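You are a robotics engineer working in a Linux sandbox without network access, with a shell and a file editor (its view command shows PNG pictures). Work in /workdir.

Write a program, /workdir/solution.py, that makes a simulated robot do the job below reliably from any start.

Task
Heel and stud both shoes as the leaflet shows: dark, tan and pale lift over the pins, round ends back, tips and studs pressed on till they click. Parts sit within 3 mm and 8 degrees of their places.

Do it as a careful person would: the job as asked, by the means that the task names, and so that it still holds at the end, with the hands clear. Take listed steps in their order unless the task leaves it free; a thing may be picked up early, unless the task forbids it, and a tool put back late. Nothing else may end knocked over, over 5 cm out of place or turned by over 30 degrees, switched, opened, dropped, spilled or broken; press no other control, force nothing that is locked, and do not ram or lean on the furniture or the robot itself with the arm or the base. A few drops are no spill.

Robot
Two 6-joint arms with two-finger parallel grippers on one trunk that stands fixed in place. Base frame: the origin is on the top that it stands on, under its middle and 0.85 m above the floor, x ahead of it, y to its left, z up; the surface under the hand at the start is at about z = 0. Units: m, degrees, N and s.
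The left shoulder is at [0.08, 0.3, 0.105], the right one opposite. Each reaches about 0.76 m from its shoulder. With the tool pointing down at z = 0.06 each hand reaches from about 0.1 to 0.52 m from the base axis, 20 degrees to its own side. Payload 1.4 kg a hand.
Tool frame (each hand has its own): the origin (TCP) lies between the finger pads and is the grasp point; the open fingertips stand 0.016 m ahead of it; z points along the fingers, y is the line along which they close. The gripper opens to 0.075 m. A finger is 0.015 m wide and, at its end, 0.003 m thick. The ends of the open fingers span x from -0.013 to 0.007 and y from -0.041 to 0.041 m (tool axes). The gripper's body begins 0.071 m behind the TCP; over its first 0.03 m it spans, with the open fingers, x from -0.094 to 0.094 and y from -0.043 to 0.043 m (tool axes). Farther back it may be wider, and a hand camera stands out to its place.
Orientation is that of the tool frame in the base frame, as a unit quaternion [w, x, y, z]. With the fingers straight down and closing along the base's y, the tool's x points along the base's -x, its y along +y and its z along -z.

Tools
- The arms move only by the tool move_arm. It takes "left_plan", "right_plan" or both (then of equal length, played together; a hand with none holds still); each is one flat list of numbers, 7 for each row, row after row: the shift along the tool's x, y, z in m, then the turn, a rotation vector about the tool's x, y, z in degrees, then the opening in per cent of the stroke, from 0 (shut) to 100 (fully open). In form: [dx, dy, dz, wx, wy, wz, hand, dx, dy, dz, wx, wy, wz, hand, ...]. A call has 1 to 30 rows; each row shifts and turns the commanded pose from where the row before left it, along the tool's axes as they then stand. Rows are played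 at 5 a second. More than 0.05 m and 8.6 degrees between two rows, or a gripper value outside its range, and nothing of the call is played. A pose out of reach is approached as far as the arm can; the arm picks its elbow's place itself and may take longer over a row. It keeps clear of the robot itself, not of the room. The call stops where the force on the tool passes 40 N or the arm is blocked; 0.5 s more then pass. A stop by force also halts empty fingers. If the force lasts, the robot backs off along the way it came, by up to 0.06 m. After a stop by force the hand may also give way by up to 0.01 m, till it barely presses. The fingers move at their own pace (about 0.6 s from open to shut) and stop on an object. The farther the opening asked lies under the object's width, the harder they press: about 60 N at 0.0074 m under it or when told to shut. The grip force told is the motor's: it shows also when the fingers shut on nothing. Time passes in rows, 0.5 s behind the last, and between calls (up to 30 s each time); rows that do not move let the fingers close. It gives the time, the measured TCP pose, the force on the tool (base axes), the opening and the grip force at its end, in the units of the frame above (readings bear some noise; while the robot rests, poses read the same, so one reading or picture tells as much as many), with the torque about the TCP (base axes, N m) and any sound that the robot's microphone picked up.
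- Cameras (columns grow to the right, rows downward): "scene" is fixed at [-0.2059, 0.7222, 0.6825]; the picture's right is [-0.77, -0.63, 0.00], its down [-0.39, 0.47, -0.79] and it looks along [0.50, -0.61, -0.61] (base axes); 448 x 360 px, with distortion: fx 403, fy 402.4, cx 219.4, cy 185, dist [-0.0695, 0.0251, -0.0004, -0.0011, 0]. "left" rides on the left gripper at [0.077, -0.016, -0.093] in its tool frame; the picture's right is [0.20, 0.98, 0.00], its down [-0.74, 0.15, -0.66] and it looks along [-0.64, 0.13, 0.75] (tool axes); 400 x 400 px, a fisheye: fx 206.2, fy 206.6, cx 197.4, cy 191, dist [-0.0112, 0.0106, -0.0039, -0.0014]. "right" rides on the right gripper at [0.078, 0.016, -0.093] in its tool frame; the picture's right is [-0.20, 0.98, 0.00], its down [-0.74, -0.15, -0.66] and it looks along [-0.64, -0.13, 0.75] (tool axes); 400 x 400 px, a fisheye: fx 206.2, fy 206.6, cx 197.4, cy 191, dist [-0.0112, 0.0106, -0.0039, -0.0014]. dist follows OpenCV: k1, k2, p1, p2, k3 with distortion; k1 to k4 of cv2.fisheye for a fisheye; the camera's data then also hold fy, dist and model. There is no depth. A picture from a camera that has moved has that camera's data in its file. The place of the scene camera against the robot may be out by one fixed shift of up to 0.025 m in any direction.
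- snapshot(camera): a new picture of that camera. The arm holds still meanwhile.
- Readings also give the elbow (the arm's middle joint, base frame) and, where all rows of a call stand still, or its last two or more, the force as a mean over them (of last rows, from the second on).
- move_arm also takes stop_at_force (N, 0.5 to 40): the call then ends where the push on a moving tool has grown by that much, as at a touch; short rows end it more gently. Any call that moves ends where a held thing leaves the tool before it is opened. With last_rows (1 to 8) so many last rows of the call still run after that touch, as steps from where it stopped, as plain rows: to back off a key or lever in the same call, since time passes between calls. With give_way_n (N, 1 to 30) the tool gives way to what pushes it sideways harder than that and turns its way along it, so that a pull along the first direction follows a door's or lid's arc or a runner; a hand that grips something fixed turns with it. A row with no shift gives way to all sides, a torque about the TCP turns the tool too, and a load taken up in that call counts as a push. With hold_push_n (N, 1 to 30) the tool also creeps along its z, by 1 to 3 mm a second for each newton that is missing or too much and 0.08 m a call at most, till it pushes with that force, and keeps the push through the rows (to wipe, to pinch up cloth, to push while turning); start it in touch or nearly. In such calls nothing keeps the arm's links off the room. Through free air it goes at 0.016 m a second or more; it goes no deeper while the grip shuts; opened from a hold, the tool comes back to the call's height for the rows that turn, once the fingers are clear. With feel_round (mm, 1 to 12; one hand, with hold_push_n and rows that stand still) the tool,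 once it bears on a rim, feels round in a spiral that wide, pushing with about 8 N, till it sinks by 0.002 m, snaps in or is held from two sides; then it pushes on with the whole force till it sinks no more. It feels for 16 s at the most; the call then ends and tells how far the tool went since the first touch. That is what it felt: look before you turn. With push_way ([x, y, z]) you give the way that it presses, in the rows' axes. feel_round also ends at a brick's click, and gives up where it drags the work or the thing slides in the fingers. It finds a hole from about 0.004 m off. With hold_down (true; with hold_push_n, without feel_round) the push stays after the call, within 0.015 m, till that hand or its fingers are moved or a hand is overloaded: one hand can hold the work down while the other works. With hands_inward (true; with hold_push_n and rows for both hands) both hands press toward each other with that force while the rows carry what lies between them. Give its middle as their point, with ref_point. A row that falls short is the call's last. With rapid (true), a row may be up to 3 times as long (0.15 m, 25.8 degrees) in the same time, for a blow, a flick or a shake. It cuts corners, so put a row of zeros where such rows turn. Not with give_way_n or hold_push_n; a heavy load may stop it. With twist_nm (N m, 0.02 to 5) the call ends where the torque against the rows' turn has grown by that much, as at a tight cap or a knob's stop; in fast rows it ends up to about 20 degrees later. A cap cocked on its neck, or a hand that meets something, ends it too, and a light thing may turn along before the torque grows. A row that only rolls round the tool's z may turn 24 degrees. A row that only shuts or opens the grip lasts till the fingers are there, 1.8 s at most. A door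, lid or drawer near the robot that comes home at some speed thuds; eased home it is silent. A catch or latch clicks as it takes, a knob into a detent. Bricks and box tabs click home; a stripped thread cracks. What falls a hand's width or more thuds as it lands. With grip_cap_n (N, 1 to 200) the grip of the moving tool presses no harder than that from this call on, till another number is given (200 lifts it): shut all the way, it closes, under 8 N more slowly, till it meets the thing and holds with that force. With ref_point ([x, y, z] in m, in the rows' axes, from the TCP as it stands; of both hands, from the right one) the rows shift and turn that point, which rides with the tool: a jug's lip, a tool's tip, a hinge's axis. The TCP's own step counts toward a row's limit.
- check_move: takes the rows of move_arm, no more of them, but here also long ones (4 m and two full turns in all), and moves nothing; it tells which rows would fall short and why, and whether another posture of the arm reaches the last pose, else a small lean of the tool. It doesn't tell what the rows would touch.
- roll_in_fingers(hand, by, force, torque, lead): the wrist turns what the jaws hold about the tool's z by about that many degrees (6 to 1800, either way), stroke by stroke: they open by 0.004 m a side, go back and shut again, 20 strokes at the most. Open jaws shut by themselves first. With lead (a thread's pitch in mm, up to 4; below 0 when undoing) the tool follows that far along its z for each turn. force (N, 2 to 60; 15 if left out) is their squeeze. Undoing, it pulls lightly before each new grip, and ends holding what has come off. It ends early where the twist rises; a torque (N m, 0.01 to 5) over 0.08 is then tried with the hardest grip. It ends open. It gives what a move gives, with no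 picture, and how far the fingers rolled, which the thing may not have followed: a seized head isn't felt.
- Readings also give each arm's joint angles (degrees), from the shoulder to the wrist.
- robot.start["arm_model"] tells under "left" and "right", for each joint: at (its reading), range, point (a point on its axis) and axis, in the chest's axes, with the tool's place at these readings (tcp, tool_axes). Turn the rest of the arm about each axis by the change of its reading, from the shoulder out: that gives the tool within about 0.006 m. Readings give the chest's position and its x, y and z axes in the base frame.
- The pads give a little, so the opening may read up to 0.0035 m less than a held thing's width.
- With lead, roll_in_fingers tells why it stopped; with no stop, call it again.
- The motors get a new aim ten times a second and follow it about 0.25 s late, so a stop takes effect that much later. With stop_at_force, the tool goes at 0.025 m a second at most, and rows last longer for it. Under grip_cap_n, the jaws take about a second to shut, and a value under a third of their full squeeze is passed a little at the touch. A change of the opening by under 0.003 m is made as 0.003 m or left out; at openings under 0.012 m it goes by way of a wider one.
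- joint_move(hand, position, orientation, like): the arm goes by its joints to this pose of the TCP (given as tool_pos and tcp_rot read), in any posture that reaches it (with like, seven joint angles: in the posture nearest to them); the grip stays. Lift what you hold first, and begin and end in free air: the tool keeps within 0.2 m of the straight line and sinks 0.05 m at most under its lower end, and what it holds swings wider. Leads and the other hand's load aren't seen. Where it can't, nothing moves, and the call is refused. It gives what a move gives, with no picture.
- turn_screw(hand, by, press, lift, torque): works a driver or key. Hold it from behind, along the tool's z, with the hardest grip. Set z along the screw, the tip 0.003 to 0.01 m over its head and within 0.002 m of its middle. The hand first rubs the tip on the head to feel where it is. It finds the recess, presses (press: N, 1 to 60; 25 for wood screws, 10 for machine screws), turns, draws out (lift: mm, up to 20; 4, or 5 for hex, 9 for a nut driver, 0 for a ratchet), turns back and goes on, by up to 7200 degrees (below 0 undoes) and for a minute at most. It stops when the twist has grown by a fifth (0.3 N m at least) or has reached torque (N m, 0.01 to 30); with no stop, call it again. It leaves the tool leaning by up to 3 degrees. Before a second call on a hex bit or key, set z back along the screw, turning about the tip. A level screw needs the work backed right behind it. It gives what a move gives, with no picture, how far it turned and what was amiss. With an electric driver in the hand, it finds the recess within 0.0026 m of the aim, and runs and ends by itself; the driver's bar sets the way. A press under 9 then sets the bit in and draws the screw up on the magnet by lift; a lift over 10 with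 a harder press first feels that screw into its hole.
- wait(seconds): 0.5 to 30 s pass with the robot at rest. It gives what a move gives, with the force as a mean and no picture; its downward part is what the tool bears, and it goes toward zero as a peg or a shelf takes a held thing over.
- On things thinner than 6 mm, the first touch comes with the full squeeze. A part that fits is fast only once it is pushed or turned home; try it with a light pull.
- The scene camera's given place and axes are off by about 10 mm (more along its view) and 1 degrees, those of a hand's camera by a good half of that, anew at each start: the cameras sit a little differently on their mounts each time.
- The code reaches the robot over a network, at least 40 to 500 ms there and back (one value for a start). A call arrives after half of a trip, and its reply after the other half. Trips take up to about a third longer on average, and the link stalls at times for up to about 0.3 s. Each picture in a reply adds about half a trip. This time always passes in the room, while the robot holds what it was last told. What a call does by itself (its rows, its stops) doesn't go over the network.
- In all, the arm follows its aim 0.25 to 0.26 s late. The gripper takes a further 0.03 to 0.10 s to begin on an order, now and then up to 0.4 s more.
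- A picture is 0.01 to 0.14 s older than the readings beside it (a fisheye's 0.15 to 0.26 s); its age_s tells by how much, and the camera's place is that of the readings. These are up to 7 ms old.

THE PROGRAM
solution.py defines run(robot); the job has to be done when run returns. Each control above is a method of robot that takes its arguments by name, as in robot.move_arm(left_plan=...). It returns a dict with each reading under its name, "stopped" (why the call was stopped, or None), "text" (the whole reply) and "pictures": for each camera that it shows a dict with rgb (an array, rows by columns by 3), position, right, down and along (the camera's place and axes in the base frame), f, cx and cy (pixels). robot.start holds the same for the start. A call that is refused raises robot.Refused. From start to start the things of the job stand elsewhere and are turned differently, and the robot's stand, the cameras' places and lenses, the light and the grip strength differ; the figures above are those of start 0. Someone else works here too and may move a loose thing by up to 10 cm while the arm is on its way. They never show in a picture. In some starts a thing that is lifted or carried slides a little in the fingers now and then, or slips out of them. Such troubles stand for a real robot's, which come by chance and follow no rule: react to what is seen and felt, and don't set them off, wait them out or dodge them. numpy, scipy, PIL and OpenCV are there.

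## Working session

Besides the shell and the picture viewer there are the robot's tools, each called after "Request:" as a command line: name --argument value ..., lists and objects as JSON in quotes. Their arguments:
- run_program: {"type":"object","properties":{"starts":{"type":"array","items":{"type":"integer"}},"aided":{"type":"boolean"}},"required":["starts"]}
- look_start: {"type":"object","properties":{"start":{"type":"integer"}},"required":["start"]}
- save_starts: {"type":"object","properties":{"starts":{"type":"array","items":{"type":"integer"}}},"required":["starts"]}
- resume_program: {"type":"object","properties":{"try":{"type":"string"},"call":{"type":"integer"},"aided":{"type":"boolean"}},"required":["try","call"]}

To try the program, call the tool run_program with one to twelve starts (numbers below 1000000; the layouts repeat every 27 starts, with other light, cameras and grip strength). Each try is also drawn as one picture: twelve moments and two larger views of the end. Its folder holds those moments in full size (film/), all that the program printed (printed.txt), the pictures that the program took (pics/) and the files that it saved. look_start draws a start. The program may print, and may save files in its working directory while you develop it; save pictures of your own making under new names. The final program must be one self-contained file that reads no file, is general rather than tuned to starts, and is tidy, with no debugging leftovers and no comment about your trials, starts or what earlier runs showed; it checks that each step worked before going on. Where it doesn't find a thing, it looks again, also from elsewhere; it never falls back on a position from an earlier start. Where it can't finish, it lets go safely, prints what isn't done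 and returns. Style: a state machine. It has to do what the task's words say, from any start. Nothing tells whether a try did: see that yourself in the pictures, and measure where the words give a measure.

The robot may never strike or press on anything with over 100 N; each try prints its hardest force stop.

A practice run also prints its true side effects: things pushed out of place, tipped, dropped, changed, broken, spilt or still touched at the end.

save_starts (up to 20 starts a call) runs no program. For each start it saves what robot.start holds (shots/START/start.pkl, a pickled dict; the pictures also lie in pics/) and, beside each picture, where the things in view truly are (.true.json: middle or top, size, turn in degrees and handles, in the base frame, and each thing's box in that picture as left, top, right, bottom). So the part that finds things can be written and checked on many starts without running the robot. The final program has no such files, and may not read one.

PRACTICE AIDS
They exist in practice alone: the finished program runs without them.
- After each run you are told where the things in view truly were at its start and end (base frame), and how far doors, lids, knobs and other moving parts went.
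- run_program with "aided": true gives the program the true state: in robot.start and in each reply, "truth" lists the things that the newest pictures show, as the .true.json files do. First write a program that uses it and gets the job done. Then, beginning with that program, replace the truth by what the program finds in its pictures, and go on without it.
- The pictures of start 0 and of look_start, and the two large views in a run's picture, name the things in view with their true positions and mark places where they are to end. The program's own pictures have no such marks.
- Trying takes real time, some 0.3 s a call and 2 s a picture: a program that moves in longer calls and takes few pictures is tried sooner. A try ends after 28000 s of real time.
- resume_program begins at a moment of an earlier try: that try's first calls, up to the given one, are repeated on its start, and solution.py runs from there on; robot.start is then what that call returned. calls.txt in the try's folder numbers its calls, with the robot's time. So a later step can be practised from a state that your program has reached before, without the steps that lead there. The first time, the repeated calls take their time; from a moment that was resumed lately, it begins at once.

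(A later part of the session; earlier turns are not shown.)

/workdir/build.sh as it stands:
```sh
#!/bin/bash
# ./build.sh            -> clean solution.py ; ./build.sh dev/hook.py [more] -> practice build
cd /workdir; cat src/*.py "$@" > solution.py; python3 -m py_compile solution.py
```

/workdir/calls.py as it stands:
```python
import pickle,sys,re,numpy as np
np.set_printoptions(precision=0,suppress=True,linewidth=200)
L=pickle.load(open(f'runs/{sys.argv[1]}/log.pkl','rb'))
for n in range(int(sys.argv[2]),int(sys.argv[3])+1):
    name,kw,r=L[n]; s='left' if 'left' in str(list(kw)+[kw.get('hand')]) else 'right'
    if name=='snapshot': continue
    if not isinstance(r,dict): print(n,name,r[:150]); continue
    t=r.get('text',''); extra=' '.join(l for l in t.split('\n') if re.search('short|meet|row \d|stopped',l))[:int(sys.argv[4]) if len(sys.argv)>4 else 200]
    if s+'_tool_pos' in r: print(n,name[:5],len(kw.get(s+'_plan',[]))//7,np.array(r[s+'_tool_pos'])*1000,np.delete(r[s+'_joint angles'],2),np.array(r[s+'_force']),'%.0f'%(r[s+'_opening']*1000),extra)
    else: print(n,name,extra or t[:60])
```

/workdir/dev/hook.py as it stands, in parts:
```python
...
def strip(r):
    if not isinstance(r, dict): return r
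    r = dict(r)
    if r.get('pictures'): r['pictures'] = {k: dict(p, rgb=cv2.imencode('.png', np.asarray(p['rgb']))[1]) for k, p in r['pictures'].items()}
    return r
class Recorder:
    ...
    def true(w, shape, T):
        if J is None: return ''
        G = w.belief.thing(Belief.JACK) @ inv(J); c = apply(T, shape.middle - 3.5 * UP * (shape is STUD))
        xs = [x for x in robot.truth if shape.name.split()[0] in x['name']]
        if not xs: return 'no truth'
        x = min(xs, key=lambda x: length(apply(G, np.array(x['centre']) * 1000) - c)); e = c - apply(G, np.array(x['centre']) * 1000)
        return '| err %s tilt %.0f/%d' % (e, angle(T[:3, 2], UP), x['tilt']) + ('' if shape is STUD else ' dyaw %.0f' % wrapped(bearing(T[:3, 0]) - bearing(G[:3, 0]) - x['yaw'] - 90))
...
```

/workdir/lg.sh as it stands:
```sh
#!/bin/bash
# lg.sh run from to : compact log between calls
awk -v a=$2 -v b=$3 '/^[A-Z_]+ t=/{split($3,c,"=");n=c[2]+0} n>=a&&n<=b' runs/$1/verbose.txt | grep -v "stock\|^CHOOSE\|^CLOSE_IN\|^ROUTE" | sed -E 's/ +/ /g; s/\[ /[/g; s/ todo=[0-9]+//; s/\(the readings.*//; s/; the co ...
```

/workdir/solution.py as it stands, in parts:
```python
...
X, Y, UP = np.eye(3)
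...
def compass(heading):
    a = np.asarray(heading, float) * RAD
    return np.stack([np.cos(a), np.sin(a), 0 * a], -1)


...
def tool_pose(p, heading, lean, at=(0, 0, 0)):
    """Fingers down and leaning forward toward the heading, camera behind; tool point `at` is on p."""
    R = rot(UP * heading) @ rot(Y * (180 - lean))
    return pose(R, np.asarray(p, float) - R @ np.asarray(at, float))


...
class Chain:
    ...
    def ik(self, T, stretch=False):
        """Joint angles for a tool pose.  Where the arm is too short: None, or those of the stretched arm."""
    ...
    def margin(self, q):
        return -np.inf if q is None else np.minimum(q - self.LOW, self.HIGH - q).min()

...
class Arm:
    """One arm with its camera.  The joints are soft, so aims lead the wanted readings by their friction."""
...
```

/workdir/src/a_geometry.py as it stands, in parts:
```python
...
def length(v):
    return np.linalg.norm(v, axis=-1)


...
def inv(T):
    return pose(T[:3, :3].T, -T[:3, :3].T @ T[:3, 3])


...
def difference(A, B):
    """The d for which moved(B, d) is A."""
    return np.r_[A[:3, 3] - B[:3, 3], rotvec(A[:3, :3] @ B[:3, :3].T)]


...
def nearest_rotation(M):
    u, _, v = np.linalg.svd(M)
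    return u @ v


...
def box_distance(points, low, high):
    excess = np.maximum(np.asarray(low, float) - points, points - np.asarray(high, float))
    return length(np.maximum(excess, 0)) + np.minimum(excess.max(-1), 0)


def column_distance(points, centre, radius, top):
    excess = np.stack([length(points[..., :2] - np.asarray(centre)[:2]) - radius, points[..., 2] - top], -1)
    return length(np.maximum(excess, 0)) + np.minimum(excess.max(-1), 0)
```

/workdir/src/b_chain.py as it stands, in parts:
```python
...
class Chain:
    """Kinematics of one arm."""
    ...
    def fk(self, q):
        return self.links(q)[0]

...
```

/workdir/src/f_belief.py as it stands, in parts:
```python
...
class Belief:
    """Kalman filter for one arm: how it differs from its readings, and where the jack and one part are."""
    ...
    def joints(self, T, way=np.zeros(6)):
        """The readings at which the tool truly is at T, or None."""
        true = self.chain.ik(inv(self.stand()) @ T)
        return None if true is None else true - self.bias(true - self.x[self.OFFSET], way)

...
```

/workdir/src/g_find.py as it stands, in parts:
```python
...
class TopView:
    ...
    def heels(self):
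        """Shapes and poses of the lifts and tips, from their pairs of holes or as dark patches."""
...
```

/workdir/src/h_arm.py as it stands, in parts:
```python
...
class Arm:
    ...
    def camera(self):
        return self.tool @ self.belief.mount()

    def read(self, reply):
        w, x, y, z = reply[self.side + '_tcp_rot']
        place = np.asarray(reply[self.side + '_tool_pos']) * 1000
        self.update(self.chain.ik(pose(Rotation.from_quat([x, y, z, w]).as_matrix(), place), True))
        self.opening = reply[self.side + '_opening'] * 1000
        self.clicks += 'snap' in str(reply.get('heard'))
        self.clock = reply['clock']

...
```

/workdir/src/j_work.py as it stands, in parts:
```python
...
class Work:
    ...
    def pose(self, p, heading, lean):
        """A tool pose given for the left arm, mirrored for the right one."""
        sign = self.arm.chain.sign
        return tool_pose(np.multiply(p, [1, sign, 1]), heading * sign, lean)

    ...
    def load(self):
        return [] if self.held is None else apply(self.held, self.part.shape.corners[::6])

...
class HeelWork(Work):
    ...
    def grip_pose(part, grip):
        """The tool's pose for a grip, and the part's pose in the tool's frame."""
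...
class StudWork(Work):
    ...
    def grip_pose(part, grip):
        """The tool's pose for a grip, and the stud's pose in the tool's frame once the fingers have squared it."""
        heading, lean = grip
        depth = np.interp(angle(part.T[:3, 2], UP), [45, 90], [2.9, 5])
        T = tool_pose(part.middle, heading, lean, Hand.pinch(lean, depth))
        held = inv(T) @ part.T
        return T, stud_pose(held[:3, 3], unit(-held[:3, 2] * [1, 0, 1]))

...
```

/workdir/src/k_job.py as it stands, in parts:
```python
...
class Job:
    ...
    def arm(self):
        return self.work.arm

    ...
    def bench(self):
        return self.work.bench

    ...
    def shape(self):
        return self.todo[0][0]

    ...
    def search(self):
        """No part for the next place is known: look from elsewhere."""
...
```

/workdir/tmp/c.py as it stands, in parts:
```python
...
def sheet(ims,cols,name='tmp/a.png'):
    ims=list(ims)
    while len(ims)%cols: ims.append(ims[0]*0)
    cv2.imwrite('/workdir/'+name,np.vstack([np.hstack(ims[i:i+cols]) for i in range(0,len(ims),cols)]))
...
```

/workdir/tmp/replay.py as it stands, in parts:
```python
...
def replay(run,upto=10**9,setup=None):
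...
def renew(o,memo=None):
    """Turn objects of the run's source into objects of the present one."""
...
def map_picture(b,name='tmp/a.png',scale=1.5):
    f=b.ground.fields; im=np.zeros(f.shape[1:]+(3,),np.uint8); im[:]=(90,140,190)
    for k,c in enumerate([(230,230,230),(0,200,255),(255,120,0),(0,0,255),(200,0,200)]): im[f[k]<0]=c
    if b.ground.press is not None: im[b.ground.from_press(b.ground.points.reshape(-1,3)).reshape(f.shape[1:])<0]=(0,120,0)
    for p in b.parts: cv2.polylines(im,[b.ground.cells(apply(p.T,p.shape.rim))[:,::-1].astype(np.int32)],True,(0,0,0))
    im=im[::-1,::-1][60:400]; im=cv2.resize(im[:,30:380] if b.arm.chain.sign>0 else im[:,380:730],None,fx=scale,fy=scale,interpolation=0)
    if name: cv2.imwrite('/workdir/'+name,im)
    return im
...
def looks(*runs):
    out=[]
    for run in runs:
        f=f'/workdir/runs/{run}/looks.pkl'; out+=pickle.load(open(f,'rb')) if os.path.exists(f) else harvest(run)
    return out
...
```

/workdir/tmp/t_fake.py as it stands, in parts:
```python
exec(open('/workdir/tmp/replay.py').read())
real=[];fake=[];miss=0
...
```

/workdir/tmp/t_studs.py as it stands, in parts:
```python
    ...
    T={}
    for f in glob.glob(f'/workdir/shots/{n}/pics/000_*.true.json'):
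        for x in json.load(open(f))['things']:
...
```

```bash
cd /workdir && sed -i "s/re.search('short/re.search(r'short/" calls.py && cat > tmp/x.py <<'E'
exec(open('/workdir/tmp/replay.py').read())
for n in (22,25,29,33):
    job=replay('024_start36',n); w=job.work; a=w.arm; T=w.grip_pose(w.part,job.grip)[0]
    print(n,'q',a.q,'aim-q',a.aim-a.q,'\n  goal-q',a.belief.joints(T)-a.q,'diff',difference(a.tool,T),'way',a.way)
print(a.belief.x[:42].reshape(-1,6),a.friction)
r=job.arm.robot.log[32][2]; print(r['text'][:600])
E
python3 tmp/x.py
```

```text
22 q [ -0.98  -4.25 119.06  65.5   64.25 -92.88] aim-q [-0.15 -0.61  0.39 -0.22 -0.23 -0.29] 
  goal-q [  0.19   3.67   9.41 -13.18   0.33   0.09] diff [-0.24 -0.56 53.88 -0.25  0.18  0.04] way [-1. -1.  1. -1. -1. -1.]
25 q [  1.16  -1.36 126.43  54.29  64.7  -90.34] aim-q [-2.39  0.05 -0.16  1.5   0.34 -2.62] 
  goal-q [-1.97  1.06  2.21 -2.61 -0.12 -2.16] diff [ 0.44 -7.59 13.14  0.11  0.33  0.03] way [ 1.  1.  1. -1.  1.  1.]
29 q [  0.7   -0.19 128.76  50.67  64.17 -90.8 ] aim-q [-2.48  0.38  0.4   1.65  0.91 -2.67] 
  goal-q [-1.5  -0.09 -0.06  0.93  0.43 -1.67] diff [ 1.11 -7.19 -0.24 -0.46 -0.01  0.07] way [ 1.  1.  1. -1.  1.  1.]
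33 q [  0.48  -0.26 128.78  50.79  64.05 -90.96] aim-q [-2.29  0.44  0.38  1.78  1.68 -2.47] 
  goal-q [-1.25 -0.06 -0.04  0.82  0.55 -1.48] diff [ 1.12 -6.47  0.04 -0.58 -0.03  0.15] way [ 1.  1.  1. -1.  1.  1.]
[[ -0.     0.09  -0.43   1.12  -1.83   0.35]
 [  0.     0.08   0.16   0.2    0.07  -0.  ]
 [  0.     0.    -0.     0.16   0.26  -0.  ]
 [ -0.14  -0.02  -0.01  -0.02  -0.06  -0.07]
 [ -0.01   0.01  -0.01  -0.03  -0.     0.01]
 [  9.04   0.19   2.72   0.03  -0.71  -0.  ]
 [  2.06  -1.28 -19.63  -0.32  -0.01  -0.14]] [1.23 1.03 1.07 1.02 0.96 1.13]
clock: 41.6
left_tool_pos: [0.3099, 0.2739, 0.0245]
left_tcp_rot: [0.164, 0.698, 0.679, -0.154]
left_force: [1.5, -1.2, 4.4]
left_moment: [0.02, 0.11, 0.06]
left_opening: 0.0749
left_grasp_force: 0.0
left_joint angles: [-1.7, -0.6, 0.0, 128.1, 52.8, 64.0, -93.4]
left_elbow: [0.0771, 0.3, 0.369]
right_tool_pos: [0.3967, -0.2955, 0.1273]
right_tcp_rot: [-0.003, 0.0, 1.0, 0.004]
right_force: [0.3, 0.2, 0.4]
right_moment: [-0.03, 0.0, -0.02]
right_opening: 0.0749
right_grasp_force: 0.3
right_joint angles: [0.5, 24.9, 0.0, 73.7, 81.8, 89.6, 0.5]
right_elbow: [0.1909, -0.2991, 0.3438]
left joints al
```

```bash
cd /workdir && cat > tmp/x.py <<'E'
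exec(open('/workdir/tmp/replay.py').read())
def mount(s,side):
    w,x,y,z=s[side+'_tcp_rot']; T=pose(Rotation.from_quat([x,y,z,w]).as_matrix(),np.array(s[side+'_tool_pos'])*1000); p=s['pictures'][side]
    C=pose(nearest_rotation(np.array([p['right'],p['down'],p['along']]).T),np.array(p['position'])*1000)
    return difference(inv(T)@C,Chain(side).camera),p
for d in sorted(glob.glob('/workdir/runs/024_*'))+['/workdir/runs/023_start9']:
    s=pickle.load(open(d+'/log.pkl','rb'))[0][2]; (a,p),(b,p2)=mount(s,'left'),mount(s,'right')
    print(d[-8:],a.round(1),b.round(1),'%.0f %.0f %.0f'%(p['f'],p['cx'],p['cy']),cv2.imdecode(p['rgb'],-1).shape[:2],np.array(s['chest position'])*1000)
E
python3 tmp/x.py
```

```text
_start13 [ 0.3  0.3  0.2 -0.1 -0.   0.1] [-0.5 -0.2  0.1 -0.1 -0.1  0.1] 206 197 191 (400, 400) [  0.   -0.  104.9]
_start15 [ 0.9  0.8  0.   0.2 -0.1 -0. ] [-0.8 -0.2 -0.3  0.  -0.  -0.1] 206 197 191 (400, 400) [ -0.1  -0.  105. ]
_start16 [-0.2  0.4  0.1  0.1  0.1  0.1] [ 0.4 -0.2 -0.3 -0.  -0.   0.1] 206 197 191 (400, 400) [ -0.    0.2 105. ]
_start17 [-0.4 -0.4  0.   0.1  0.1  0. ] [ 1.   0.8 -0.   0.1 -0.   0. ] 206 197 191 (400, 400) [  0.1  -0.  104.8]
_start18 [ 0.4  0.   0.1 -0.1  0.1 -0. ] [-0.3  0.1 -0.1 -0.   0.1 -0.1] 206 197 191 (400, 400) [  0.1   0.1 105.1]
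_start19 [ 0.3 -0.2  0.2  0.   0.1  0. ] [-0.5 -0.2 -0.1  0.   0.1 -0. ] 206 197 191 (400, 400) [  0.    0.  105.1]
_start27 [-0.   0.6  0.2  0.1  0.   0.1] [-0.1 -0.5  0.3  0.   0.1 -0. ] 206 197 191 (400, 400) [ -0.1  -0.2 104.8]
_start28 [ 0.4 -0.4  0.2  0.  -0.   0. ] [ 0.4  1.3  0.  -0.1 -0.   0.1] 206 197 191 (400, 400) [  0.2   0.1 105. ]
_start29 [ 0.3 -0.8  0.2  0.1 -0.   0.1] [ 0.4  0.8  0.1  0.2 -0.   0.1] 206 197 191 (400, 400) [ -0.2  -0.1 105. ]
_start30 [ 0.2 -0.8  0.3 -0.1  0.1 -0. ] [ 0.  1. -0.  0.  0. -0.] 206 197 191 (400, 400) [ -0.   0. 105.]
_start32 [-0.5 -0.4  0.3  0.  -0.1 -0. ] [ 0.6  0.3  0.3  0.  -0.1 -0.1] 206 197 191 (400, 400) [ -0.   -0.2 105.1]
_start36 [-5.8  0.4  7.2  0.1  0.  -0. ] [ 0.4  1.   0.1  0.1  0.1 -0. ] 206 197 191 (400, 400) [ -0.2   0.  104.9]
3_start9 [ 0.3  0.3  0.5 -0.  -0.   0. ] [-0.5  0.1  0.2 -0.1 -0.1  0. ] 206 197 191 (400, 400) [ -0.1   0.  105. ]
```

```bash
cd /workdir && cat >> tmp/x.py <<'E'
L=pickle.load(open('/workdir/runs/024_start36/log.pkl','rb')); k=0
for n in range(2,len(L)):
    if L[n][0]=='snapshot' and L[n-1][0]=='joint_move':
        k+=1
        if k%12==1: print(n,mount(dict(L[n-1][2],pictures=L[n][2]['pictures']),'left')[0].round(1))
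print({k:v for k,v in L[0][2]['pictures']['left'].items() if k!='rgb'})
import re; print([l[:400] for l in L[0][2]['text'].split('\n') if 'rides' in l or 'amera' in l][:3]); print(list(L[0][2]))
E
python3 tmp/x.py | tail -n +14
```

```text
4 [-6.3  1.3  7.4  0.  -0.  -0. ]
96 [-6.2  0.5  7.6  0.1 -0.  -0.1]
222 [-6.6  0.9  7.2  0.1  0.  -0.1]
325 [-6.4  1.1  7.1  0.   0.1 -0.1]
450 [-6.2  1.2  7.2  0.  -0.  -0. ]
572 [-6.   0.7  6.7 -0.   0.  -0. ]
{'position': array([0.33, 0.28, 0.21]), 'right': array([-0.2 ,  0.98, -0.01]), 'down': array([0.74, 0.16, 0.65]), 'along': array([ 0.64,  0.13, -0.76]), 'f': 206.2, 'cx': 197.4, 'cy': 191.0, 'fy': 206.6, 'dist': array([-0.01,  0.01, -0.  , -0.  ]), 'model': 'fisheye', 'age_s': 0.194}
[]
['stopped', 'text', 'clock', 'left_tool_pos', 'left_tcp_rot', 'left_force', 'left_moment', 'left_opening', 'left_grasp_force', 'left_joint angles', 'left_elbow', 'right_tool_pos', 'right_tcp_rot', 'right_force', 'right_moment', 'right_opening', 'right_grasp_force', 'right_joint angles', 'right_elbow', 'chest position', 'chest axes', 'truth', 'pictures', 'arm_model']
```

Request:
save_starts --starts '[36,63,90,117,37,38,39,40,41,42,43,44,45,46,47,48,49,50,51,52]'

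```text
shots/36: start.pkl, pics/000_scene.true.json, pics/000_right.true.json, pics/000_left.true.json
shots/63: start.pkl, pics/000_scene.true.json, pics/000_right.true.json, pics/000_left.true.json
shots/90: start.pkl, pics/000_scene.true.json, pics/000_right.true.json, pics/000_left.true.json
shots/117: start.pkl, pics/000_scene.true.json, pics/000_right.true.json, pics/000_left.true.json
shots/37: start.pkl, pics/000_scene.true.json, pics/000_right.true.json, pics/000_left.true.json
shots/38: start.pkl, pics/000_scene.true.json, pics/000_right.true.json, pics/000_left.true.json
shots/39: start.pkl, pics/000_scene.true.json, pics/000_right.true.json, pics/000_left.true.json
shots/40: start.pkl, pics/000_scene.true.json, pics/000_right.true.json, pics/000_left.true.json
shots/41: start.pkl, pics/000_scene.true.json, pics/000_right.true.json, pics/000_left.true.json
shots/42: start.pkl, pics/000_scene.true.json, pics/000_right.true.json, pics/000_left.true.json
shots/43: start.pkl, pics/000_scene.true.json, pics/000_right.true.json, pics/000_left.true.json
shots/44: start.pkl, pics/000_scene.true.json, pics/000_right.true.json, pics/000_left.true.json
shots/45: start.pkl, pics/000_scene.true.json, pics/000_right.true.json, pics/000_left.true.json
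shots/46: start.pkl, pics/000_scene.true.json, pics/000_right.true.json, pics/000_left.true.json
shots/47: start.pkl, pics/000_scene.true.json, pics/000_right.true.json, pics/000_left.true.json
shots/48: start.pkl, pics/000_scene.true.json, pics/000_right.true.json, pics/000_left.true.json
shots/49: start.pkl, pics/000_scene.true.json, pics/000_right.true.json, pics/000_left.true.json
shots/50: start.pkl, pics/000_scene.true.json, pics/000_right.true.json, pics/000_left.true.json
shots/51: start.pkl, pics/000_scene.true.json, pics/000_right.true.json, pics/000_left.true.json
shots/52: start.pkl, pics/000_scene.true.json, pics/000_right.true.json, pics/000_left.true.json
```

```bash
cd /workdir && cat > tmp/x.py <<'E'
exec(open('/workdir/tmp/replay.py').read())
def mount(s,side):
    w,x,y,z=s[side+'_tcp_rot']; T=pose(Rotation.from_quat([x,y,z,w]).as_matrix(),np.array(s[side+'_tool_pos'])*1000); p=s['pictures'][side]
    C=pose(nearest_rotation(np.array([p['right'],p['down'],p['along']]).T),np.array(p['position'])*1000)
    return difference(inv(T)@C,Chain(side).camera),p
for n in sorted(int(x) for x in os.listdir('/workdir/shots')):
    s=pickle.load(open(f'/workdir/shots/{n}/start.pkl','rb')); (a,p),(b,p2)=mount(s,'left'),mount(s,'right')
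    odd=max(np.abs(a[:3]).max(),np.abs(b[:3]).max())>1.6 or max(np.abs(a[3:]).max(),np.abs(b[3:]).max())>.35 or p['f']!=206.2 or p2['f']!=206.2
    if odd: print(n,a.round(1),b.round(1),p['f'],p2['f'])
print(L if 0 else '')
print([ (e[2]['pictures']['left']['position']*1000).round(3) for e in pickle.load(open('/workdir/runs/024_start36/log.pkl','rb'))[:8] if e[0] in('snapshot','start')])
for d in sorted(glob.glob('/workdir/runs/024_*')):
    job=replay(d,14); print(d[-2:],job.heels.belief.x[Belief.MOUNT].round(1),end=' | ')
E
python3 tmp/x.py
```

```text
36 [-5.8  0.4  7.2  0.1  0.  -0. ] [ 0.4  1.   0.1  0.1  0.1 -0. ] 206.2 206.2

[array([326.5, 280.7, 214.8]), array([326.5, 280.5, 214.8]), array([188.4, 203.8, 244.4]), array([224.9, 269.5, 227. ])]
13 [-2.3 -3.3 -5.8 -0.5  0.  -0. ] | 15 [ 2.6 -2.6  6.3 -0.2  0.4  0.2] | 16 [-1.3 -3.1  7.9 -0.3  0.1  0. ] | 17 [-2.8 -1.9  1.1 -0.1 -0.   0.1] | 18 [-0.9  1.6  9.6 -0.3 -0.3 -0.2] | 19 [ 3.2 -0.7  1.1 -0.4  0.1 -0.1] | 27 [ 1.7  0.6  1.3 -0.5 -0.  -0.1] | 28 [ -0.8  -0.5 -10.   -0.5  -0.1  -0.1] | 29 [-0.4  1.1 -3.2  0.1  0.3  0.4] | 30 [-0.3 -0.7 -2.1 -0.2 -0.3 -0.3] | 32 [ 1.8  0.6  3.6 -0.6 -0.1 -0.3] | 36 [  2.   -1.  -19.7  -0.3  -0.   -0.1] | 
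```

```bash
cd /workdir && ./lg.sh 024_start17 46 66 150; grep -m6 stock runs/024_start17/verbose.txt | tail -2; python3 - <<'E'
exec(open('/workdir/tmp/replay.py').read())
job=replay('024_start17',50); L=job.arm.robot.log
ims=[cv2.resize(cv2.imdecode(L[n][2]['pictures']['left']['rgb'],-1)[:250,:,::-1],None,fx=1.3,fy=1.3) for n in (50,54,59) if L[n][0]=='snapshot']
sheet(ims,len(ims))
E
```

```text
ADVANCE t=62 call=46
REACH t=62 call=46
 plan dark lift [314.6 269.2 12.3] ['4:-90/20', '8:-90/27', '19:-90/10']
 locate True 1.00/59/h2/s0.1 #50 [314. 269.3 14. ] off [-0.4 0.2 50.8] | err [1. -0.5 1. ] tilt 0/0 dyaw -0
 locate False 1.00/59/h2/s0.4 #52 [314.1 269.3 13.9] off [-0.6 0.1 17.8] | err [1. -0.5 0.9] tilt 0/0 dyaw -0
FORGET t=71 call=52
SEARCH t=71 call=52
REACH t=75 call=55
 plan dark lift [314.5 269. 15.9] ['4:-90/20', '8:-90/27', '19:-90/10']
 locate True 1.00/59/h2/s0.1 #59 [314.4 268.9 13.8] off [0.9 -0.6 56.2] | err [1.3 -0.9 0.8] tilt 1/0 dyaw -0
 locate False 0.98/58/h2/s0.7 #61 [314.3 269. 14.3] off [0.9 -1.5 15.8] | err [1.3 -0.8 1.3] tilt 1/0 dyaw -0
FORGET t=85 call=61
SEARCH t=85 call=61
REACH t=91 call=64
 plan dark lift [314.3 268.2 15.2] ['4:-90/20', '8:-90/27', '25:-90/10']
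 locate True 1.00/59/h2/s0.1 #68 [314.1 269.2 13.8] off [0.2 -2.3 54.7] | err [1.1 -0.5 0.8] tilt 0/0 dyaw -0
   stock #50 pa(230,267|-3)x3 da(314,269|0)x3 ta(316,365|0)x3 pa(400,364|1)x3 ti(361,462|1)x3 ti(271,462|1)x2 ta(400,269|-0)x3
   stock #55 pa(230,267|-3)x3 ta(315,364|0)x3 pa(400,365|0)x3 ti(361,462|1)x3 ti(271,462|1)x3 ta(399,269|-0)x3 da(315,269|0)x1
```

```bash
cd /workdir && cat > tmp/harvest.py <<'E'
import sys
args=sys.argv[1:]
exec(open('/workdir/tmp/replay.py').read())
for a in args: looks(a)
E
ls runs | grep ^024 | OMP_NUM_THREADS=1 xargs -P2 -n1 python3 tmp/harvest.py > tmp/h.log 2>&1 &
./lg.sh 024_start19 570 720 130 | grep -v "^SEARCH\|settle" | head -75; python3 calls.py 024_start19 622 640 100
```

```text
VERIFY t=788 call=576
 jack True 0.84/48/h1/s0.6 #577
 in_place True o36 #577 | err [1. 0.2 -0.4] tilt 0/0
ADVANCE t=788 call=577
REACH t=788 call=577
 plan stud [363.2 -404.9 9.4] ['250:-3/35', '253:-3/20', '357:-3/5']
 locate True o36 #581 [362.6 -404.4 8.8] off [0.6 -1.2 54.3] | err [2.7 2. -1. ] tilt 42/41
 locate True o36 #583 [362.6 -404.8 8.7] off [1. 2.4 17.7] | err [2.7 1.4 -1.1] tilt 42/41
BACK_OFF t=800 call=584
REACH t=801 call=585
 plan stud [362.1 -404.7 9.3] ['253:-2/20', '285:-2/35', '312:-2/5']
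 locate True o36 #589 [362.3 -404.8 9.3] off [-1.2 -0. 51.2] | err [2.3 1.4 -0.5] tilt 42/41
 locate True o36 #591 [362.3 -404.8 9.3] off [-0.7 1.9 18.3] | err [2.3 1.4 -0.5] tilt 42/41
BACK_OFF t=812 call=592
REACH t=813 call=593
 plan stud [362.3 -404.8 9.3] ['281:-3/20', '282:-3/35', '356:-3/5']
 locate True o36 #597 [362.2 -404.8 9.3] off [-1.1 -1. 52.9] | err [2.2 1.4 -0.5] tilt 42/41
 locate True o36 #599 [362.2 -405. 9.3] off [-0.9 2. 17.3] | err [2.2 1.2 -0.5] tilt 42/41
BACK_OFF t=825 call=600
REACH t=830 call=604
 plan stud [362.2 -405. 9.3] ['301:-3/35', '314:-3/20', '375:-3/5']
 locate True o36 #608 [362.3 -404.7 9.3] off [-0. -0.2 53.5] | err [2.2 1.5 -0.5] tilt 42/41
 locate True o36 #610 [362.3 -404.8 9.3] off [0.6 2.5 16.3] | err [2.2 1.4 -0.6] tilt 42/41
BACK_OFF t=840 call=611
REACH t=850 call=618
 plan stud [362.2 -404.8 9.3] ['301:-3/5', '318:-3/20', '320:-3/35']
 locate True o36 #622 [362.5 -405.1 9.3] off [-0.6 0.7 51. ] | err [2.4 1. -0.5] tilt 42/41
 locate True o33 #624 [362.5 -405.2 9.3] off [-0.1 2.5 18.1] | err [2.4 0.9 -0.5] tilt 42/41
BACK_OFF t=862 call=625
 STOPPED move_arm stopped in row 7 (right hand): the force on the tool passed its limit at 57 N 
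RECOVER t=865 call=627
 STOPPED move_arm stopped in row 6 (right hand): the force on the tool passed its limit at 48 N 
RECOVER t=870 call=630
 STOPPED move_arm stopped in row 6 (right hand): the force on the tool passed its limit at 47 N 
RECOVER t=875 call=633
REACH t=884 call=641
 plan stud [337.7 -592. 11.5] ['62:414/20', '90:402/35']
 STOPPED move_arm stopped in row 10 (right hand): the force on the tool passed its limit at 49 N 
RECOVER t=889 call=643
REACH t=892 call=645
 plan stud [545.8 -313.9 9. ] ['254:245/-15']
 locate False o10 #649 [545.8 -313.9 9. ] off [-5.1 1. 56.2] | err [197.1 -251.3 -128.1] tilt 90/0
FORGET t=899 call=649
REACH t=899 call=649
 plan stud [362.5 -405.2 9.3] ['336:-3/35', '343:-3/20', '345:-3/5']
 locate True o36 #653 [362.5 -404.8 9.3] off [0.2 -0.5 54.4] | err [2.4 1.4 -0.5] tilt 42/41
 locate True o36 #655 [363.1 -405.1 8.6] off [0.3 2.3 18.8] | err [3.1 1.1 -1.2] tilt 42/41
BACK_OFF t=912 call=656
REACH t=914 call=657
 plan stud [495.5 -300.2 11.5] ['370:270/5']
 locate False o0 #661 [495.5 -300.2 11.5] off [0. -0.7 52.4] | err [133.3 107. 0.8] tilt 0/41
FORGET t=920 call=661
REACH t=926 call=664
 plan stud [337.7 -592. 11.5] ['87:414/20', '94:402/35']
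 STOPPED move_arm stopped in row 11 (right hand): the force on the tool passed its limit at 54 N 
RECOVER t=932 call=666
REACH t=934 call=668
 plan stud [362.3 -405. 9.3] ['333:-3/5', '343:-3/20', '350:-3/35']
 locate True o36 #672 [362.6 -405.2 9.3] off [-0.5 0.9 55.1] | err [2.5 1. -0.5] tilt 42/41
 locate True o33 #674 [362.7 -405.4 8.9] off [-0.6 2.4 19.3] | err [2.6 0.8 -0.9] tilt 42/41
BACK_OFF t=945 call=675
REACH t=947 call=676
 plan stud [492.2 -235. 11.5] ['179:126/-30', '340:114/-15', '355:114/-30']
 locate False o0 #680 [492.2 -235. 11.5] off [1.7 0.4 53.5] | err [130. 172.2 0.8] tilt 0/41
FORGET t=954 call=680
REACH t=954 call=680
 plan stud [521.5 -304.5 11.5] ['349:234/-30']
 locate True o18 #685 [523.4 -306.4 11.4] off [-2.5 2.5 55.3] | err [174.2 -247.4 -129.2] tilt 0/0
 locate True o20 #687 [523.6 -306.5 10.9] off [-0.2 2.4 16.7] | err [174.5 -247.5 -129.7] tilt 0/0
BACK_OFF t=972 call=688
REACH t=982 call=692
 plan stud [337.7 -592. 11.5] ['98:402/35']
 STOPPED move_arm stopped in row 16 (right hand): the force on the tool passed its limit at 47 N 
RECOVER t=989 call=694
REACH t=992 call=696
623 move_ 5 [ 362. -405.   41.] [-17.  18. 102.  55.  89. -18.] [-0.  2.  3.] 35 
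625 move_ 6 [ 361. -407.   38.] [-18.  18. 103.  54.  89. -18.] [ 5. -1. 13.] 35 
626 move_ 3 [ 361. -405.   70.] [-17.  16.  98.  61.  89. -18.] [ 3. -3. -2.] 35 
627 move_ 22 [ 357. -378.  131.] [-17.  26.  73.  90.  83. -14.] [ 6. -1.  1.] 75 stopped in row 7 (right hand): the force on the tool passed its limit at 57 N (the readings are from
628 move_ 5 [ 353. -399.  106.] [-17.  14.  93.  70.  88. -22.] [6. 3. 4.] 74 
629 joint 0 [ 357. -398.  103.] [-17.  14.  93.  69.  88. -19.] [-1.  2.  2.] 75 
630 move_ 18 [ 349. -382.  130.] [-17.  25.  75.  90.  84. -16.] [ 8. -3.  2.] 75 stopped in row 6 (right hand): the force on the tool passed its limit at 48 N (the readings are from
631 move_ 6 [ 361. -400.   82.] [-16.  15.  97.  63.  89. -20.] [4. 4. 5.] 74 
632 joint 0 [ 362. -399.   80.] [-16.  15.  97.  62.  89. -19.] [0. 2. 2.] 75 
633 move_ 18 [ 351. -385.  128.] [-17.  26.  75.  90.  85. -17.] [ 9. -3.  3.] 75 stopped in row 6 (right hand): the force on the tool passed its limit at 47 N (the readings are from
634 move_ 3 [ 350. -387.  128.] [-17.  26.  75.  90.  85. -18.] [ 9. -2.  4.] 75 right hand out of reach, approached as far as the arm can: row 2 (row 2: joint 4 at its end (1 is at
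635 joint 0 [ 353. -391.  125.] [-17.  23.  78.  85.  86. -18.] [  9.  -3. -15.] 75 
636 move_ 10 [ 231. -216.  145.] [ 27.  -9. 108.  80.  90.  -2.] [ 4. -0.  2.] 75 
637 joint 0 [ 231. -216.  145.] [ 27.  -9. 108.  80.  90.  -2.] [3. 0. 2.] 75 
639 move_ 6 [ 294. -302.  144.] [  6.  -4. 103.  79.  88. -46.] [-4.  0. -1.] 75 
640 joint 0 [ 294. -302.  145.] [  6.  -4. 103.  79.  88. -46.] [-4. -0. -3.] 75 
```

```bash
cd /workdir && cat > tmp/x.py <<'E'
exec(open('/workdir/tmp/replay.py').read())
P=[]
def setup(N):
    plan=N['Arm'].plan
    N['Arm'].plan=lambda s,aims:(P.append((s.robot.n,aims)),plan(s,aims))[1]
job=replay('024_start19',627,setup); a=job.work.arm
for n,aims in P[-2:]:
    print(n)
    for q in aims[:11]: print('  ',np.round(q),a.chain.fk(q)[:3,3].round())
print(a.robot.log[627][2]['text'][:900].replace('\n',' | ')[:100]); print(a.robot.log[627][2]['stopped']); print(job.work.bench.ground.press)
pickle.dump(0,open('/dev/null','wb')); b=renew(job.work.bench); map_picture(b)
E
python3 tmp/x.py
```

```text
626
   [-17.  15.  98.  61.  90. -18.] [ 363. -406.   75.]
   [-18.  15.  93.  67.  90. -18.] [ 361. -410.  101.]
   [-18.  15.  87.  73.  90. -18.] [ 361. -410.  127.]
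   [-18.  16.  81.  79.  90. -17.] [ 361. -409.  147.]
   [-18.  17.  73.  85.  90. -17.] [ 361. -409.  173.]
   [-17.  19.  65.  86.  90. -17.] [ 385. -411.  198.]
   [-17.  22.  54.  86.  90. -17.] [ 416. -420.  225.]
   [-17.  25.  46.  86.  90. -17.] [ 436. -426.  242.]
   [-17.  28.  38.  86.  90. -17.] [ 455. -432.  260.]
   [-11.  23.  45.  86.  90. -15.] [ 444. -388.  263.]
   [ -6.  19.  49.  86.  90. -13.] [ 433. -348.  264.]
627
   [-17.  27.  73.  90.  83. -14.] [ 357. -378.  131.]
   [-17.  27.  73.  90.  83. -14.] [ 357. -378.  131.]
   [-17.  21.  77.  85.  86. -15.] [ 359. -394.  138.]
   [-18.  16.  81.  79.  90. -17.] [ 361. -409.  147.]
   [-18.  15.  87.  73.  90. -18.] [ 361. -410.  127.]
   [-18.  15.  93.  67.  90. -18.] [ 361. -410.  101.]
clock: 865.4 | left_tool_pos: [0.3057, 0.3259, 0.1503] | left_tcp_rot: [0.146, -0.002, 0.989, 0.004]
stopped in row 7 (right hand): the force on the tool passed its limit at 57 N (the readings are from after the stop); the commanded pose is now the measured one
[ 306. -418.    0.]
```

```bash
cd /workdir && cat > dev/guard.py <<'E'

import pickle, re
def run(robot):
    arm = Arm(robot, 'left'); ch = arm.chain; out = []
    for b, z in ((30, 20), (-40, 20), (30, 75), (30, 150)):
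        for lean in (-32, -24, -12, 0, 20, 35):
            for h in range(-180, 180, 15):
                radii = np.arange(186, 58, -5)
                poses = [tool_pose(ch.base * [1, 1, 0] + r * compass(b) + z * UP, b + h, lean) for r in radii]
                qs = [ch.ik(T) for T in poses]
                ok = [ch.margin(q) > 0 for q in qs] + [False]
                n = ok.index(False)
                if n < 3: continue
                plan = arm.plan([arm.aim, *np.linspace(arm.aim, qs[0], 4)[1:], *qs[1:n]])
                try: text = robot.check_move(left_plan=plan)['text']
                except robot.Refused as e: text = 'refused ' + str(e)
                out.append((b, z, lean, h, radii[:n], qs[:n], text))
    pickle.dump(out, open('guard.pkl', 'wb')); print(len(out))
E
cp solution.py tmp/sol_024.py; ./build.sh dev/guard.py; cat tmp/h.log; ls runs/024*/looks.pkl | wc -l
```

```text
Both shoes are heeled and studded.
Both shoes are heeled and studded.
2
```

Request:
run_program --starts '[0]' --aided true

```text
start 0: the program ran to its end; ended at 93 s after 381 calls; force stops 0; side effects: none; picture: runs/026_start0/film.png
truly, at the start (base frame, m): shoe jack middle [0.235, 0.058, 0.07], turned -90.0 degrees; dark heel lift middle [0.171, 0.415, 0.01], turned -176.0 degrees; tan heel lift middle [0.268, 0.351, 0.013], turned -106.0 degrees; pale heel lift middle [0.395, 0.363, 0.013], turned -90.0 degrees; dark heel lift middle [0.309, 0.268, 0.013], turned -90.0 degrees; tan heel lift middle [0.394, 0.268, 0.013], turned -90.0 degrees; pale heel lift middle [0.228, 0.268, 0.013], turned -90.0 degrees; rubber heel tip middle [0.274, 0.442, 0.013], turned 44.0 degrees; sole stud middle [0.249, -0.22, 0.016], turned -133.0 degrees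; sole stud middle [0.148, -0.218, 0.008], turned 173.0 degrees; sole stud middle [0.371, -0.157, 0.008], turned -109.0 degrees; rubber heel tip middle [0.357, 0.458, 0.013], turned -90.0 degrees; sole stud middle [0.364, -0.321, 0.008], turned 48.0 degrees; sole stud middle [0.367, -0.244, 0.008], turned -81.0 degrees; sole stud middle [0.245, -0.403, 0.008], turned -95.0 degrees; sole stud middle [0.331, -0.163, 0.016], turned 159.0 degrees
truly, at the end (base frame, m): shoe jack middle [0.235, 0.058, 0.07], turned -90.0 degrees; dark heel lift middle [0.171, 0.415, 0.01], turned -176.0 degrees; tan heel lift middle [0.268, 0.351, 0.013], turned -106.0 degrees; pale heel lift middle [0.395, 0.363, 0.013], turned -90.0 degrees; dark heel lift middle [0.309, 0.268, 0.013], turned -90.0 degrees; tan heel lift middle [0.394, 0.268, 0.013], turned -90.0 degrees; pale heel lift middle [0.228, 0.268, 0.013], turned -90.0 degrees; rubber heel tip middle [0.274, 0.442, 0.013], turned 44.0 degrees; sole stud middle [0.249, -0.22, 0.016], turned -133.0 degrees; sole stud middle [0.148, -0.218, 0.008], turned 173.0 degrees; sole stud middle [0.371, -0.157, 0.008], turned -109.0 degrees; rubber heel tip middle [0.357, 0.458, 0.013], turned -90.0 degrees; sole stud middle [0.364, -0.321, 0.008], turned 48.0 degrees; sole stud middle [0.367, -0.244, 0.008], turned -81.0 degrees; sole stud middle [0.245, -0.403, 0.008], turned -95.0 degrees; sole stud middle [0.331, -0.163, 0.016], turned 159.0 degrees
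381
```

```bash
cd /workdir && cat > tmp/x.py <<'E'
exec(open('/workdir/tmp/c.py').read())
import re
D=pickle.load(open('/workdir/runs/026_start0/guard.pkl','rb')); S=[]; why={}
for b,z,lean,h,radii,qs,text in D:
    m=re.search(r'short: rows? ([\d, ]+)',text); rows=[int(x)-3 for x in re.findall(r'\d+',m[1])] if m else []
    w=re.search(r'\(row \d+: ([^;]*)',text); why[w[1] if w else text[:20]]=why.get(w[1] if w else text[:20],0)+1
    first=min([r for r in rows if r>=0],default=len(radii))
    S.append((b,z,lean,h,radii,qs,first,rows))
print(why); pickle.dump(S,open('/workdir/tmp/guard.pkl','wb'))
for b,z in ((30,20),(-40,20),(30,75)):
    print(b,z,'   h',*['%4d'%h for h in range(-135,136,15)])
    for lean in (-32,-24,-12,0,20,35):
        row={s[3]:s for s in S if s[:3]==(b,z,lean)}
        print('%10d'%lean,*['   .' if h not in row else '   x' if row[h][6]==0 else '%3d%s'%(row[h][4][row[h][6]-1],'j' if row[h][6]==len(row[h][4]) else ' ') for h in range(-135,136,15)])
E
python3 tmp/x.py
```

```text
{"the arm would meet the robot's body": 308, 'every row is in reac': 73}
30 20    h -135 -120 -105  -90  -75  -60  -45  -30  -15    0   15   30   45   60   75   90  105  120  135
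       -32 151  121  121  116   96  106  106  106  106   96   86   96  106  116  126  141  161  181  186 
       -24 151  131  121  121  106  106  116  121  121  116   96   96  106  116  121  141  161  186     x
       -12 166  146  131  121  116  101  126  141  141  141  116  101  111  111  121  136  161  181  181 
         0    . 151  136  126  126  116  126  156  166  166  136  106  111  116  131  131  141  151     .
        20    .    . 136  131  131  131  116  176     x    x 171  121  121  131  136  131  136     .    .
        35    .    .    . 136j 131  151     x    x    x    x 161  126  126  136  131  136j    .    .    .
-40 20    h -135 -120 -105  -90  -75  -60  -45  -30  -15    0   15   30   45   60   75   90  105  120  135
       -32    x    x 171  151  136  126  116  111  106   96   86   71   61j  76   96  116  126  126  151 
       -24    x    x 171  151  136  131  121  121  121  116   96   76   61j  81  106  121  126  136  151 
       -12    x    x 171  146  131  131  126  141  146  141  111   86   81  101  121  126  131  141  161 
         0    . 151  156  146  131  131  126  156  166  161  136  106  101  116  126  131  136  151     .
        20    .    . 136  136  131  131  136  176     x    x 171  116  121  131  136  131  136     .    .
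        35    .    .    . 136j 131  131  141  156     x    x    x    x 151  131  136  146     .    .    .
30 75    h -135 -120 -105  -90  -75  -60  -45  -30  -15    0   15   30   45   60   75   90  105  120  135
       -32 181  151  126  121  106  101   91   91   91   81   86   91   91  101  111  121  131  151  176 
       -24 181  151  131  121  111  101   91   96  101   91   81   91   91  106  111  121  131  151  181 
       -12 181  151  126  121  116  106   96  106  111  106   81   86   96  106  121  121  126  151  181 
         0    . 141  126  121  121  116  101  126  131  131   81   86  101  116  121  121  126  141     .
        20    .    . 121  121  131  126  116  156  181  186  136   96  111  126  131  126  121     .    .
        35    .    .    . 136j 136  136  131  186     x    x 176  111  126  131  131  136j    .    .    .
```

```bash
cd /workdir && cat > tmp/x.py <<'E'
exec(open('/workdir/tmp/c.py').read())
from scipy.optimize import differential_evolution, minimize
S=pickle.load(open('/workdir/tmp/guard.pkl','rb')); ch=Chain('left'); B=[];OK=[]
for b,z,lean,h,radii,qs,first,rows in S:
    if 0<first<len(radii): B.append(ch.fk((qs[first]+qs[first-1])/2))
    elif first==len(radii): OK.append(ch.fk(qs[-1]))
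B,OK=np.array(B),np.array(OK); print(len(B),len(OK))
def pts(T,p): return T[:,:3,:3]@p+T[:,:3,3]
def old(T): return np.minimum(length(pts(T,[-44,0,-80])[:,:2]-ch.base[:2])-136,length(pts(T,ch.camera[:3,3])[:,:2]-ch.base[:2])-80)
print('old',np.percentile(old(B),[2,10,50,90,98]))
def terms(p,T):
    ax=ch.base[:2]+[p[0],0]
    cam=pts(T,[p[1],p[2],p[3]])
    g=[length(pts(T,[p[4],0,p[5]])[:,:2]-ax)-p[6], column_distance(cam,ax,p[7],p[8])-p[9]]
    g.append(box_distance(cam,[0,300-p[11],-50],[p[10],300+p[11],p[12]])-p[13])
    g.append(length(pts(T,[-44,0,p[14]])[:,:2]-ax)-p[15])
    return np.array(g)
def loss(p): return np.sqrt(1+terms(p,B).min(0)**2).mean()+np.maximum(-terms(p,OK).min(0),0).mean()
r=differential_evolution(loss,[(-30,30),(40,100),(-40,0),(-130,-80),(-60,0),(-120,20),(60,150),(20,90),(40,200),(0,70),(60,140),(30,130),(0,120),(10,70),(-260,-100),(60,160)],maxiter=400,popsize=10,seed=1,tol=1e-4)
print(r.x.round(0),r.fun); g=terms(r.x,B); print(np.percentile(g.min(0),[2,10,50,90,98]),np.bincount(g.argmin(0)))
E
python3 tmp/x.py; python3 - <<'E'
import json,numpy as np
o=[]
for n in range(27):
    for x in json.load(open(f'/workdir/shots/{n}/pics/000_scene.true.json'))['things']:
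        if 'lift' in x['name'] or 'tip' in x['name'] or 'sole stud' in x['name']:
            c=np.array(x['centre'][:2])*1000; o.append((round(np.hypot(c[0]-60,abs(c[1])-300)),n,x['name'][:4],c.round().tolist()))
print(sorted(o)[:14])
E
```

```text
283 73
old [-32.11 -22.15  -3.28  15.59  29.35]
[ -13.   86.  -21.  -90.  -52.    9.  139.   82.  165.    1.  140.  126.   66.   10. -101.   64.] 11.971619083478936
[-19.93  -9.61   1.8   21.67  31.6 ] [183  75  25]
[(84, 9, 'sole', [133.0, -259.0]), (96, 15, 'sole', [148.0, -262.0]), (96, 18, 'rubb', [134.0, 239.0]), (101, 16, 'sole', [145.0, -246.0]), (102, 21, 'sole', [155.0, -263.0]), (107, 3, 'dark', [150.0, 358.0]), (111, 11, 'sole', [165.0, -265.0]), (116, 4, 'sole', [152.0, -229.0]), (116, 25, 'dark', [174.0, 276.0]), (120, 0, 'sole', [148.0, -218.0]), (120, 7, 'sole', [144.0, -215.0]), (121, 16, 'sole', [181.0, -301.0]), (123, 4, 'dark', [175.0, 343.0]), (123, 4, 'sole', [183.0, -293.0])]
```

```bash
cd /workdir && python3 - <<'E'
import pickle,glob,re
for d in sorted(glob.glob('runs/02[34]_*')):
    L=pickle.load(open(d+'/log.pkl','rb')); st=[(int(m[2]),m[1]) for m in re.finditer(r'^([A-Z_]+) t=\d+ call=(\d+)',open(d+'/verbose.txt').read(),re.M)]
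    o=[]
    for n,(name,kw,r) in enumerate(L):
        if name=='move_arm' and isinstance(r,dict) and 'out of reach' in r['text']:
            m=re.search(r'can: (rows? [\d, ]+)\(row \d+: ([^;(]*).*?short by ([\d.]+) m and ([\d.]+)',r['text']); s=[x for c,x in st if c<n][-1]
            o.append('%d:%s:%s/%d:%s:%.0f,%.0f'%(n,s[:5],m[1][4:].strip(),len(list(kw.values())[0])//7,m[2][:7],float(m[3])*1000,float(m[4])) if m else r['text'][-80:])
        elif isinstance(r,str): o.append('%d:%s refused'%(n,name))
    if o: print(d[5:],*o[:9])
E
grep -n "jack " runs/024_start19/verbose.txt | tail -1; python3 - <<'E'
import pickle
L=pickle.load(open('/workdir/runs/024_start19/log.pkl','rb')); last=None
for n,(name,kw,r) in enumerate(L):
    if isinstance(r,dict):
        for x in r.get('truth') or []:
            if 'jack' in x['name'] and (x['centre'],x['yaw'])!=last: last=(x['centre'],x['yaw']); print(n,last)
E
./lg.sh 024_start29 925 958 140 | tail -22; cat tmp/h.log | wc -l
```

```text
023_start11 518:CLOSE:4/5:the arm:10,0 658:SEAT:1/1:the arm:0,3
023_start12 487:CLOSE:5/6:the arm:3,0 489:CLOSE:1/3:the arm:5,1
023_start14 577:SEAT:1/1:the arm:0,3 858:CLOSE:4/6:the arm:3,0 866:REACH:3/23:joint 4:26,5
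023_start8 468:SEAT:1/1:the arm:0,3 508:SEAT:1/1:the arm:0,4
024_start15 425:SEAT:1/1:the arm:0,4
024_start16 371:SEAT:1/1:the arm:0,3 405:SEAT:1/1:the arm:0,3 440:SEAT:1/1:the arm:0,3
024_start19 634:RECOV:2/3:joint 4:22,8 763:RECOV:2/6:joint 4:20,7
024_start27 67:CLOSE:1/2:the arm:3,1
024_start30 61:CLOSE:1/6:the arm:3,1 63:SEARC:1/13:joint 4:22,2 89:CLOSE:2/7:the arm:3,0 91:SEARC:1/23:joint 4:23,2 144:CLOSE:4/5:the arm:4,1 146:CLOSE:3/7:the arm:4,0 148:SEARC:1/15:joint 4:28,3
024_start32 55:CLOSE:4/6:the arm:3,0 66:REACH:2/22:joint 4:3,0 71:CLOSE:1/6:the arm:4,0 74:REACH:2/30:joint 4:16,1 76:joint_move refused 80:REACH:8/9:the arm:3,0 81:joint_move refused 83:CLOSE:1/6:the arm:6,0 84:BACK_:4/5:joint 4:9,0
024_start36 90:TURN:1/1:the arm:0,3 246:CLOSE:3/4:the arm:7,1 248:CLOSE:1/6:the arm:5,1 250:SEARC:2/26:joint 4:19,2
553:   jack True 0.84/48/h1/s0.6 #577
0 ([0.285, 0.058, 0.07], -90.0)
776 ([0.269, 0.047, 0.07], -98.0)
CARRY t=1166 call=931
 measure True o10 o17 o15 o14 o8 #934 open 16.6 [0.4 -0.2 10.6] slant 31
 jack True 0.75/52/h1/s1.0 #934 held at [0.6 0.7 21.2] | err [0.5 -0. -0. ] tilt 16/13
FIT t=1170 call=934
 measure True o15 #936 open 16.6 [0.4 -0.1 10.7] slant 30
 jack True 0.70/49/h0/s2.2 #936 held at [0.7 1.6 9.5] | err [0.5 -0. -0.7] tilt 15/12
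 measure True o15 #940 open 16.6 [0.5 -0.1 10.8] slant 30
 jack True 0.92/68/h0/s2.2 #940 held at [-1.5 -1.1 2.2] | err [1. 0.6 -0.2] tilt 3/1
 thread True [0. 0.] [-1.5 -1.1 2.2] | err [1. 0.6 -0.2] tilt 3/1
SEAT t=1181 call=940
 press (27,) [0.5 -0.6 0.1 -0.2 -0. 0.2] [0.7, 1.3, 27.7]
VERIFY t=1191 call=946
 jack True 0.92/68/h0/s2.3 #947
 in_place True o36 #947 | err [2.3 1.6 -1.4] tilt 0/0
TAP t=1191 call=947
 jack True 0.91/61/h0/s0.6 #950
 HEARD snap call 953
 press (30,) [-0.9 0.1 -2. -0.2 0.5 0.3] [1.9, 2.0, 23.2]
VERIFY t=1203 call=955
 jack True 0.90/62/h0/s0.5 #956
 in_place True o36 #956 | err [1.3 0.6 -0.4] tilt 0/0
ADVANCE t=1203 call=956
8
```

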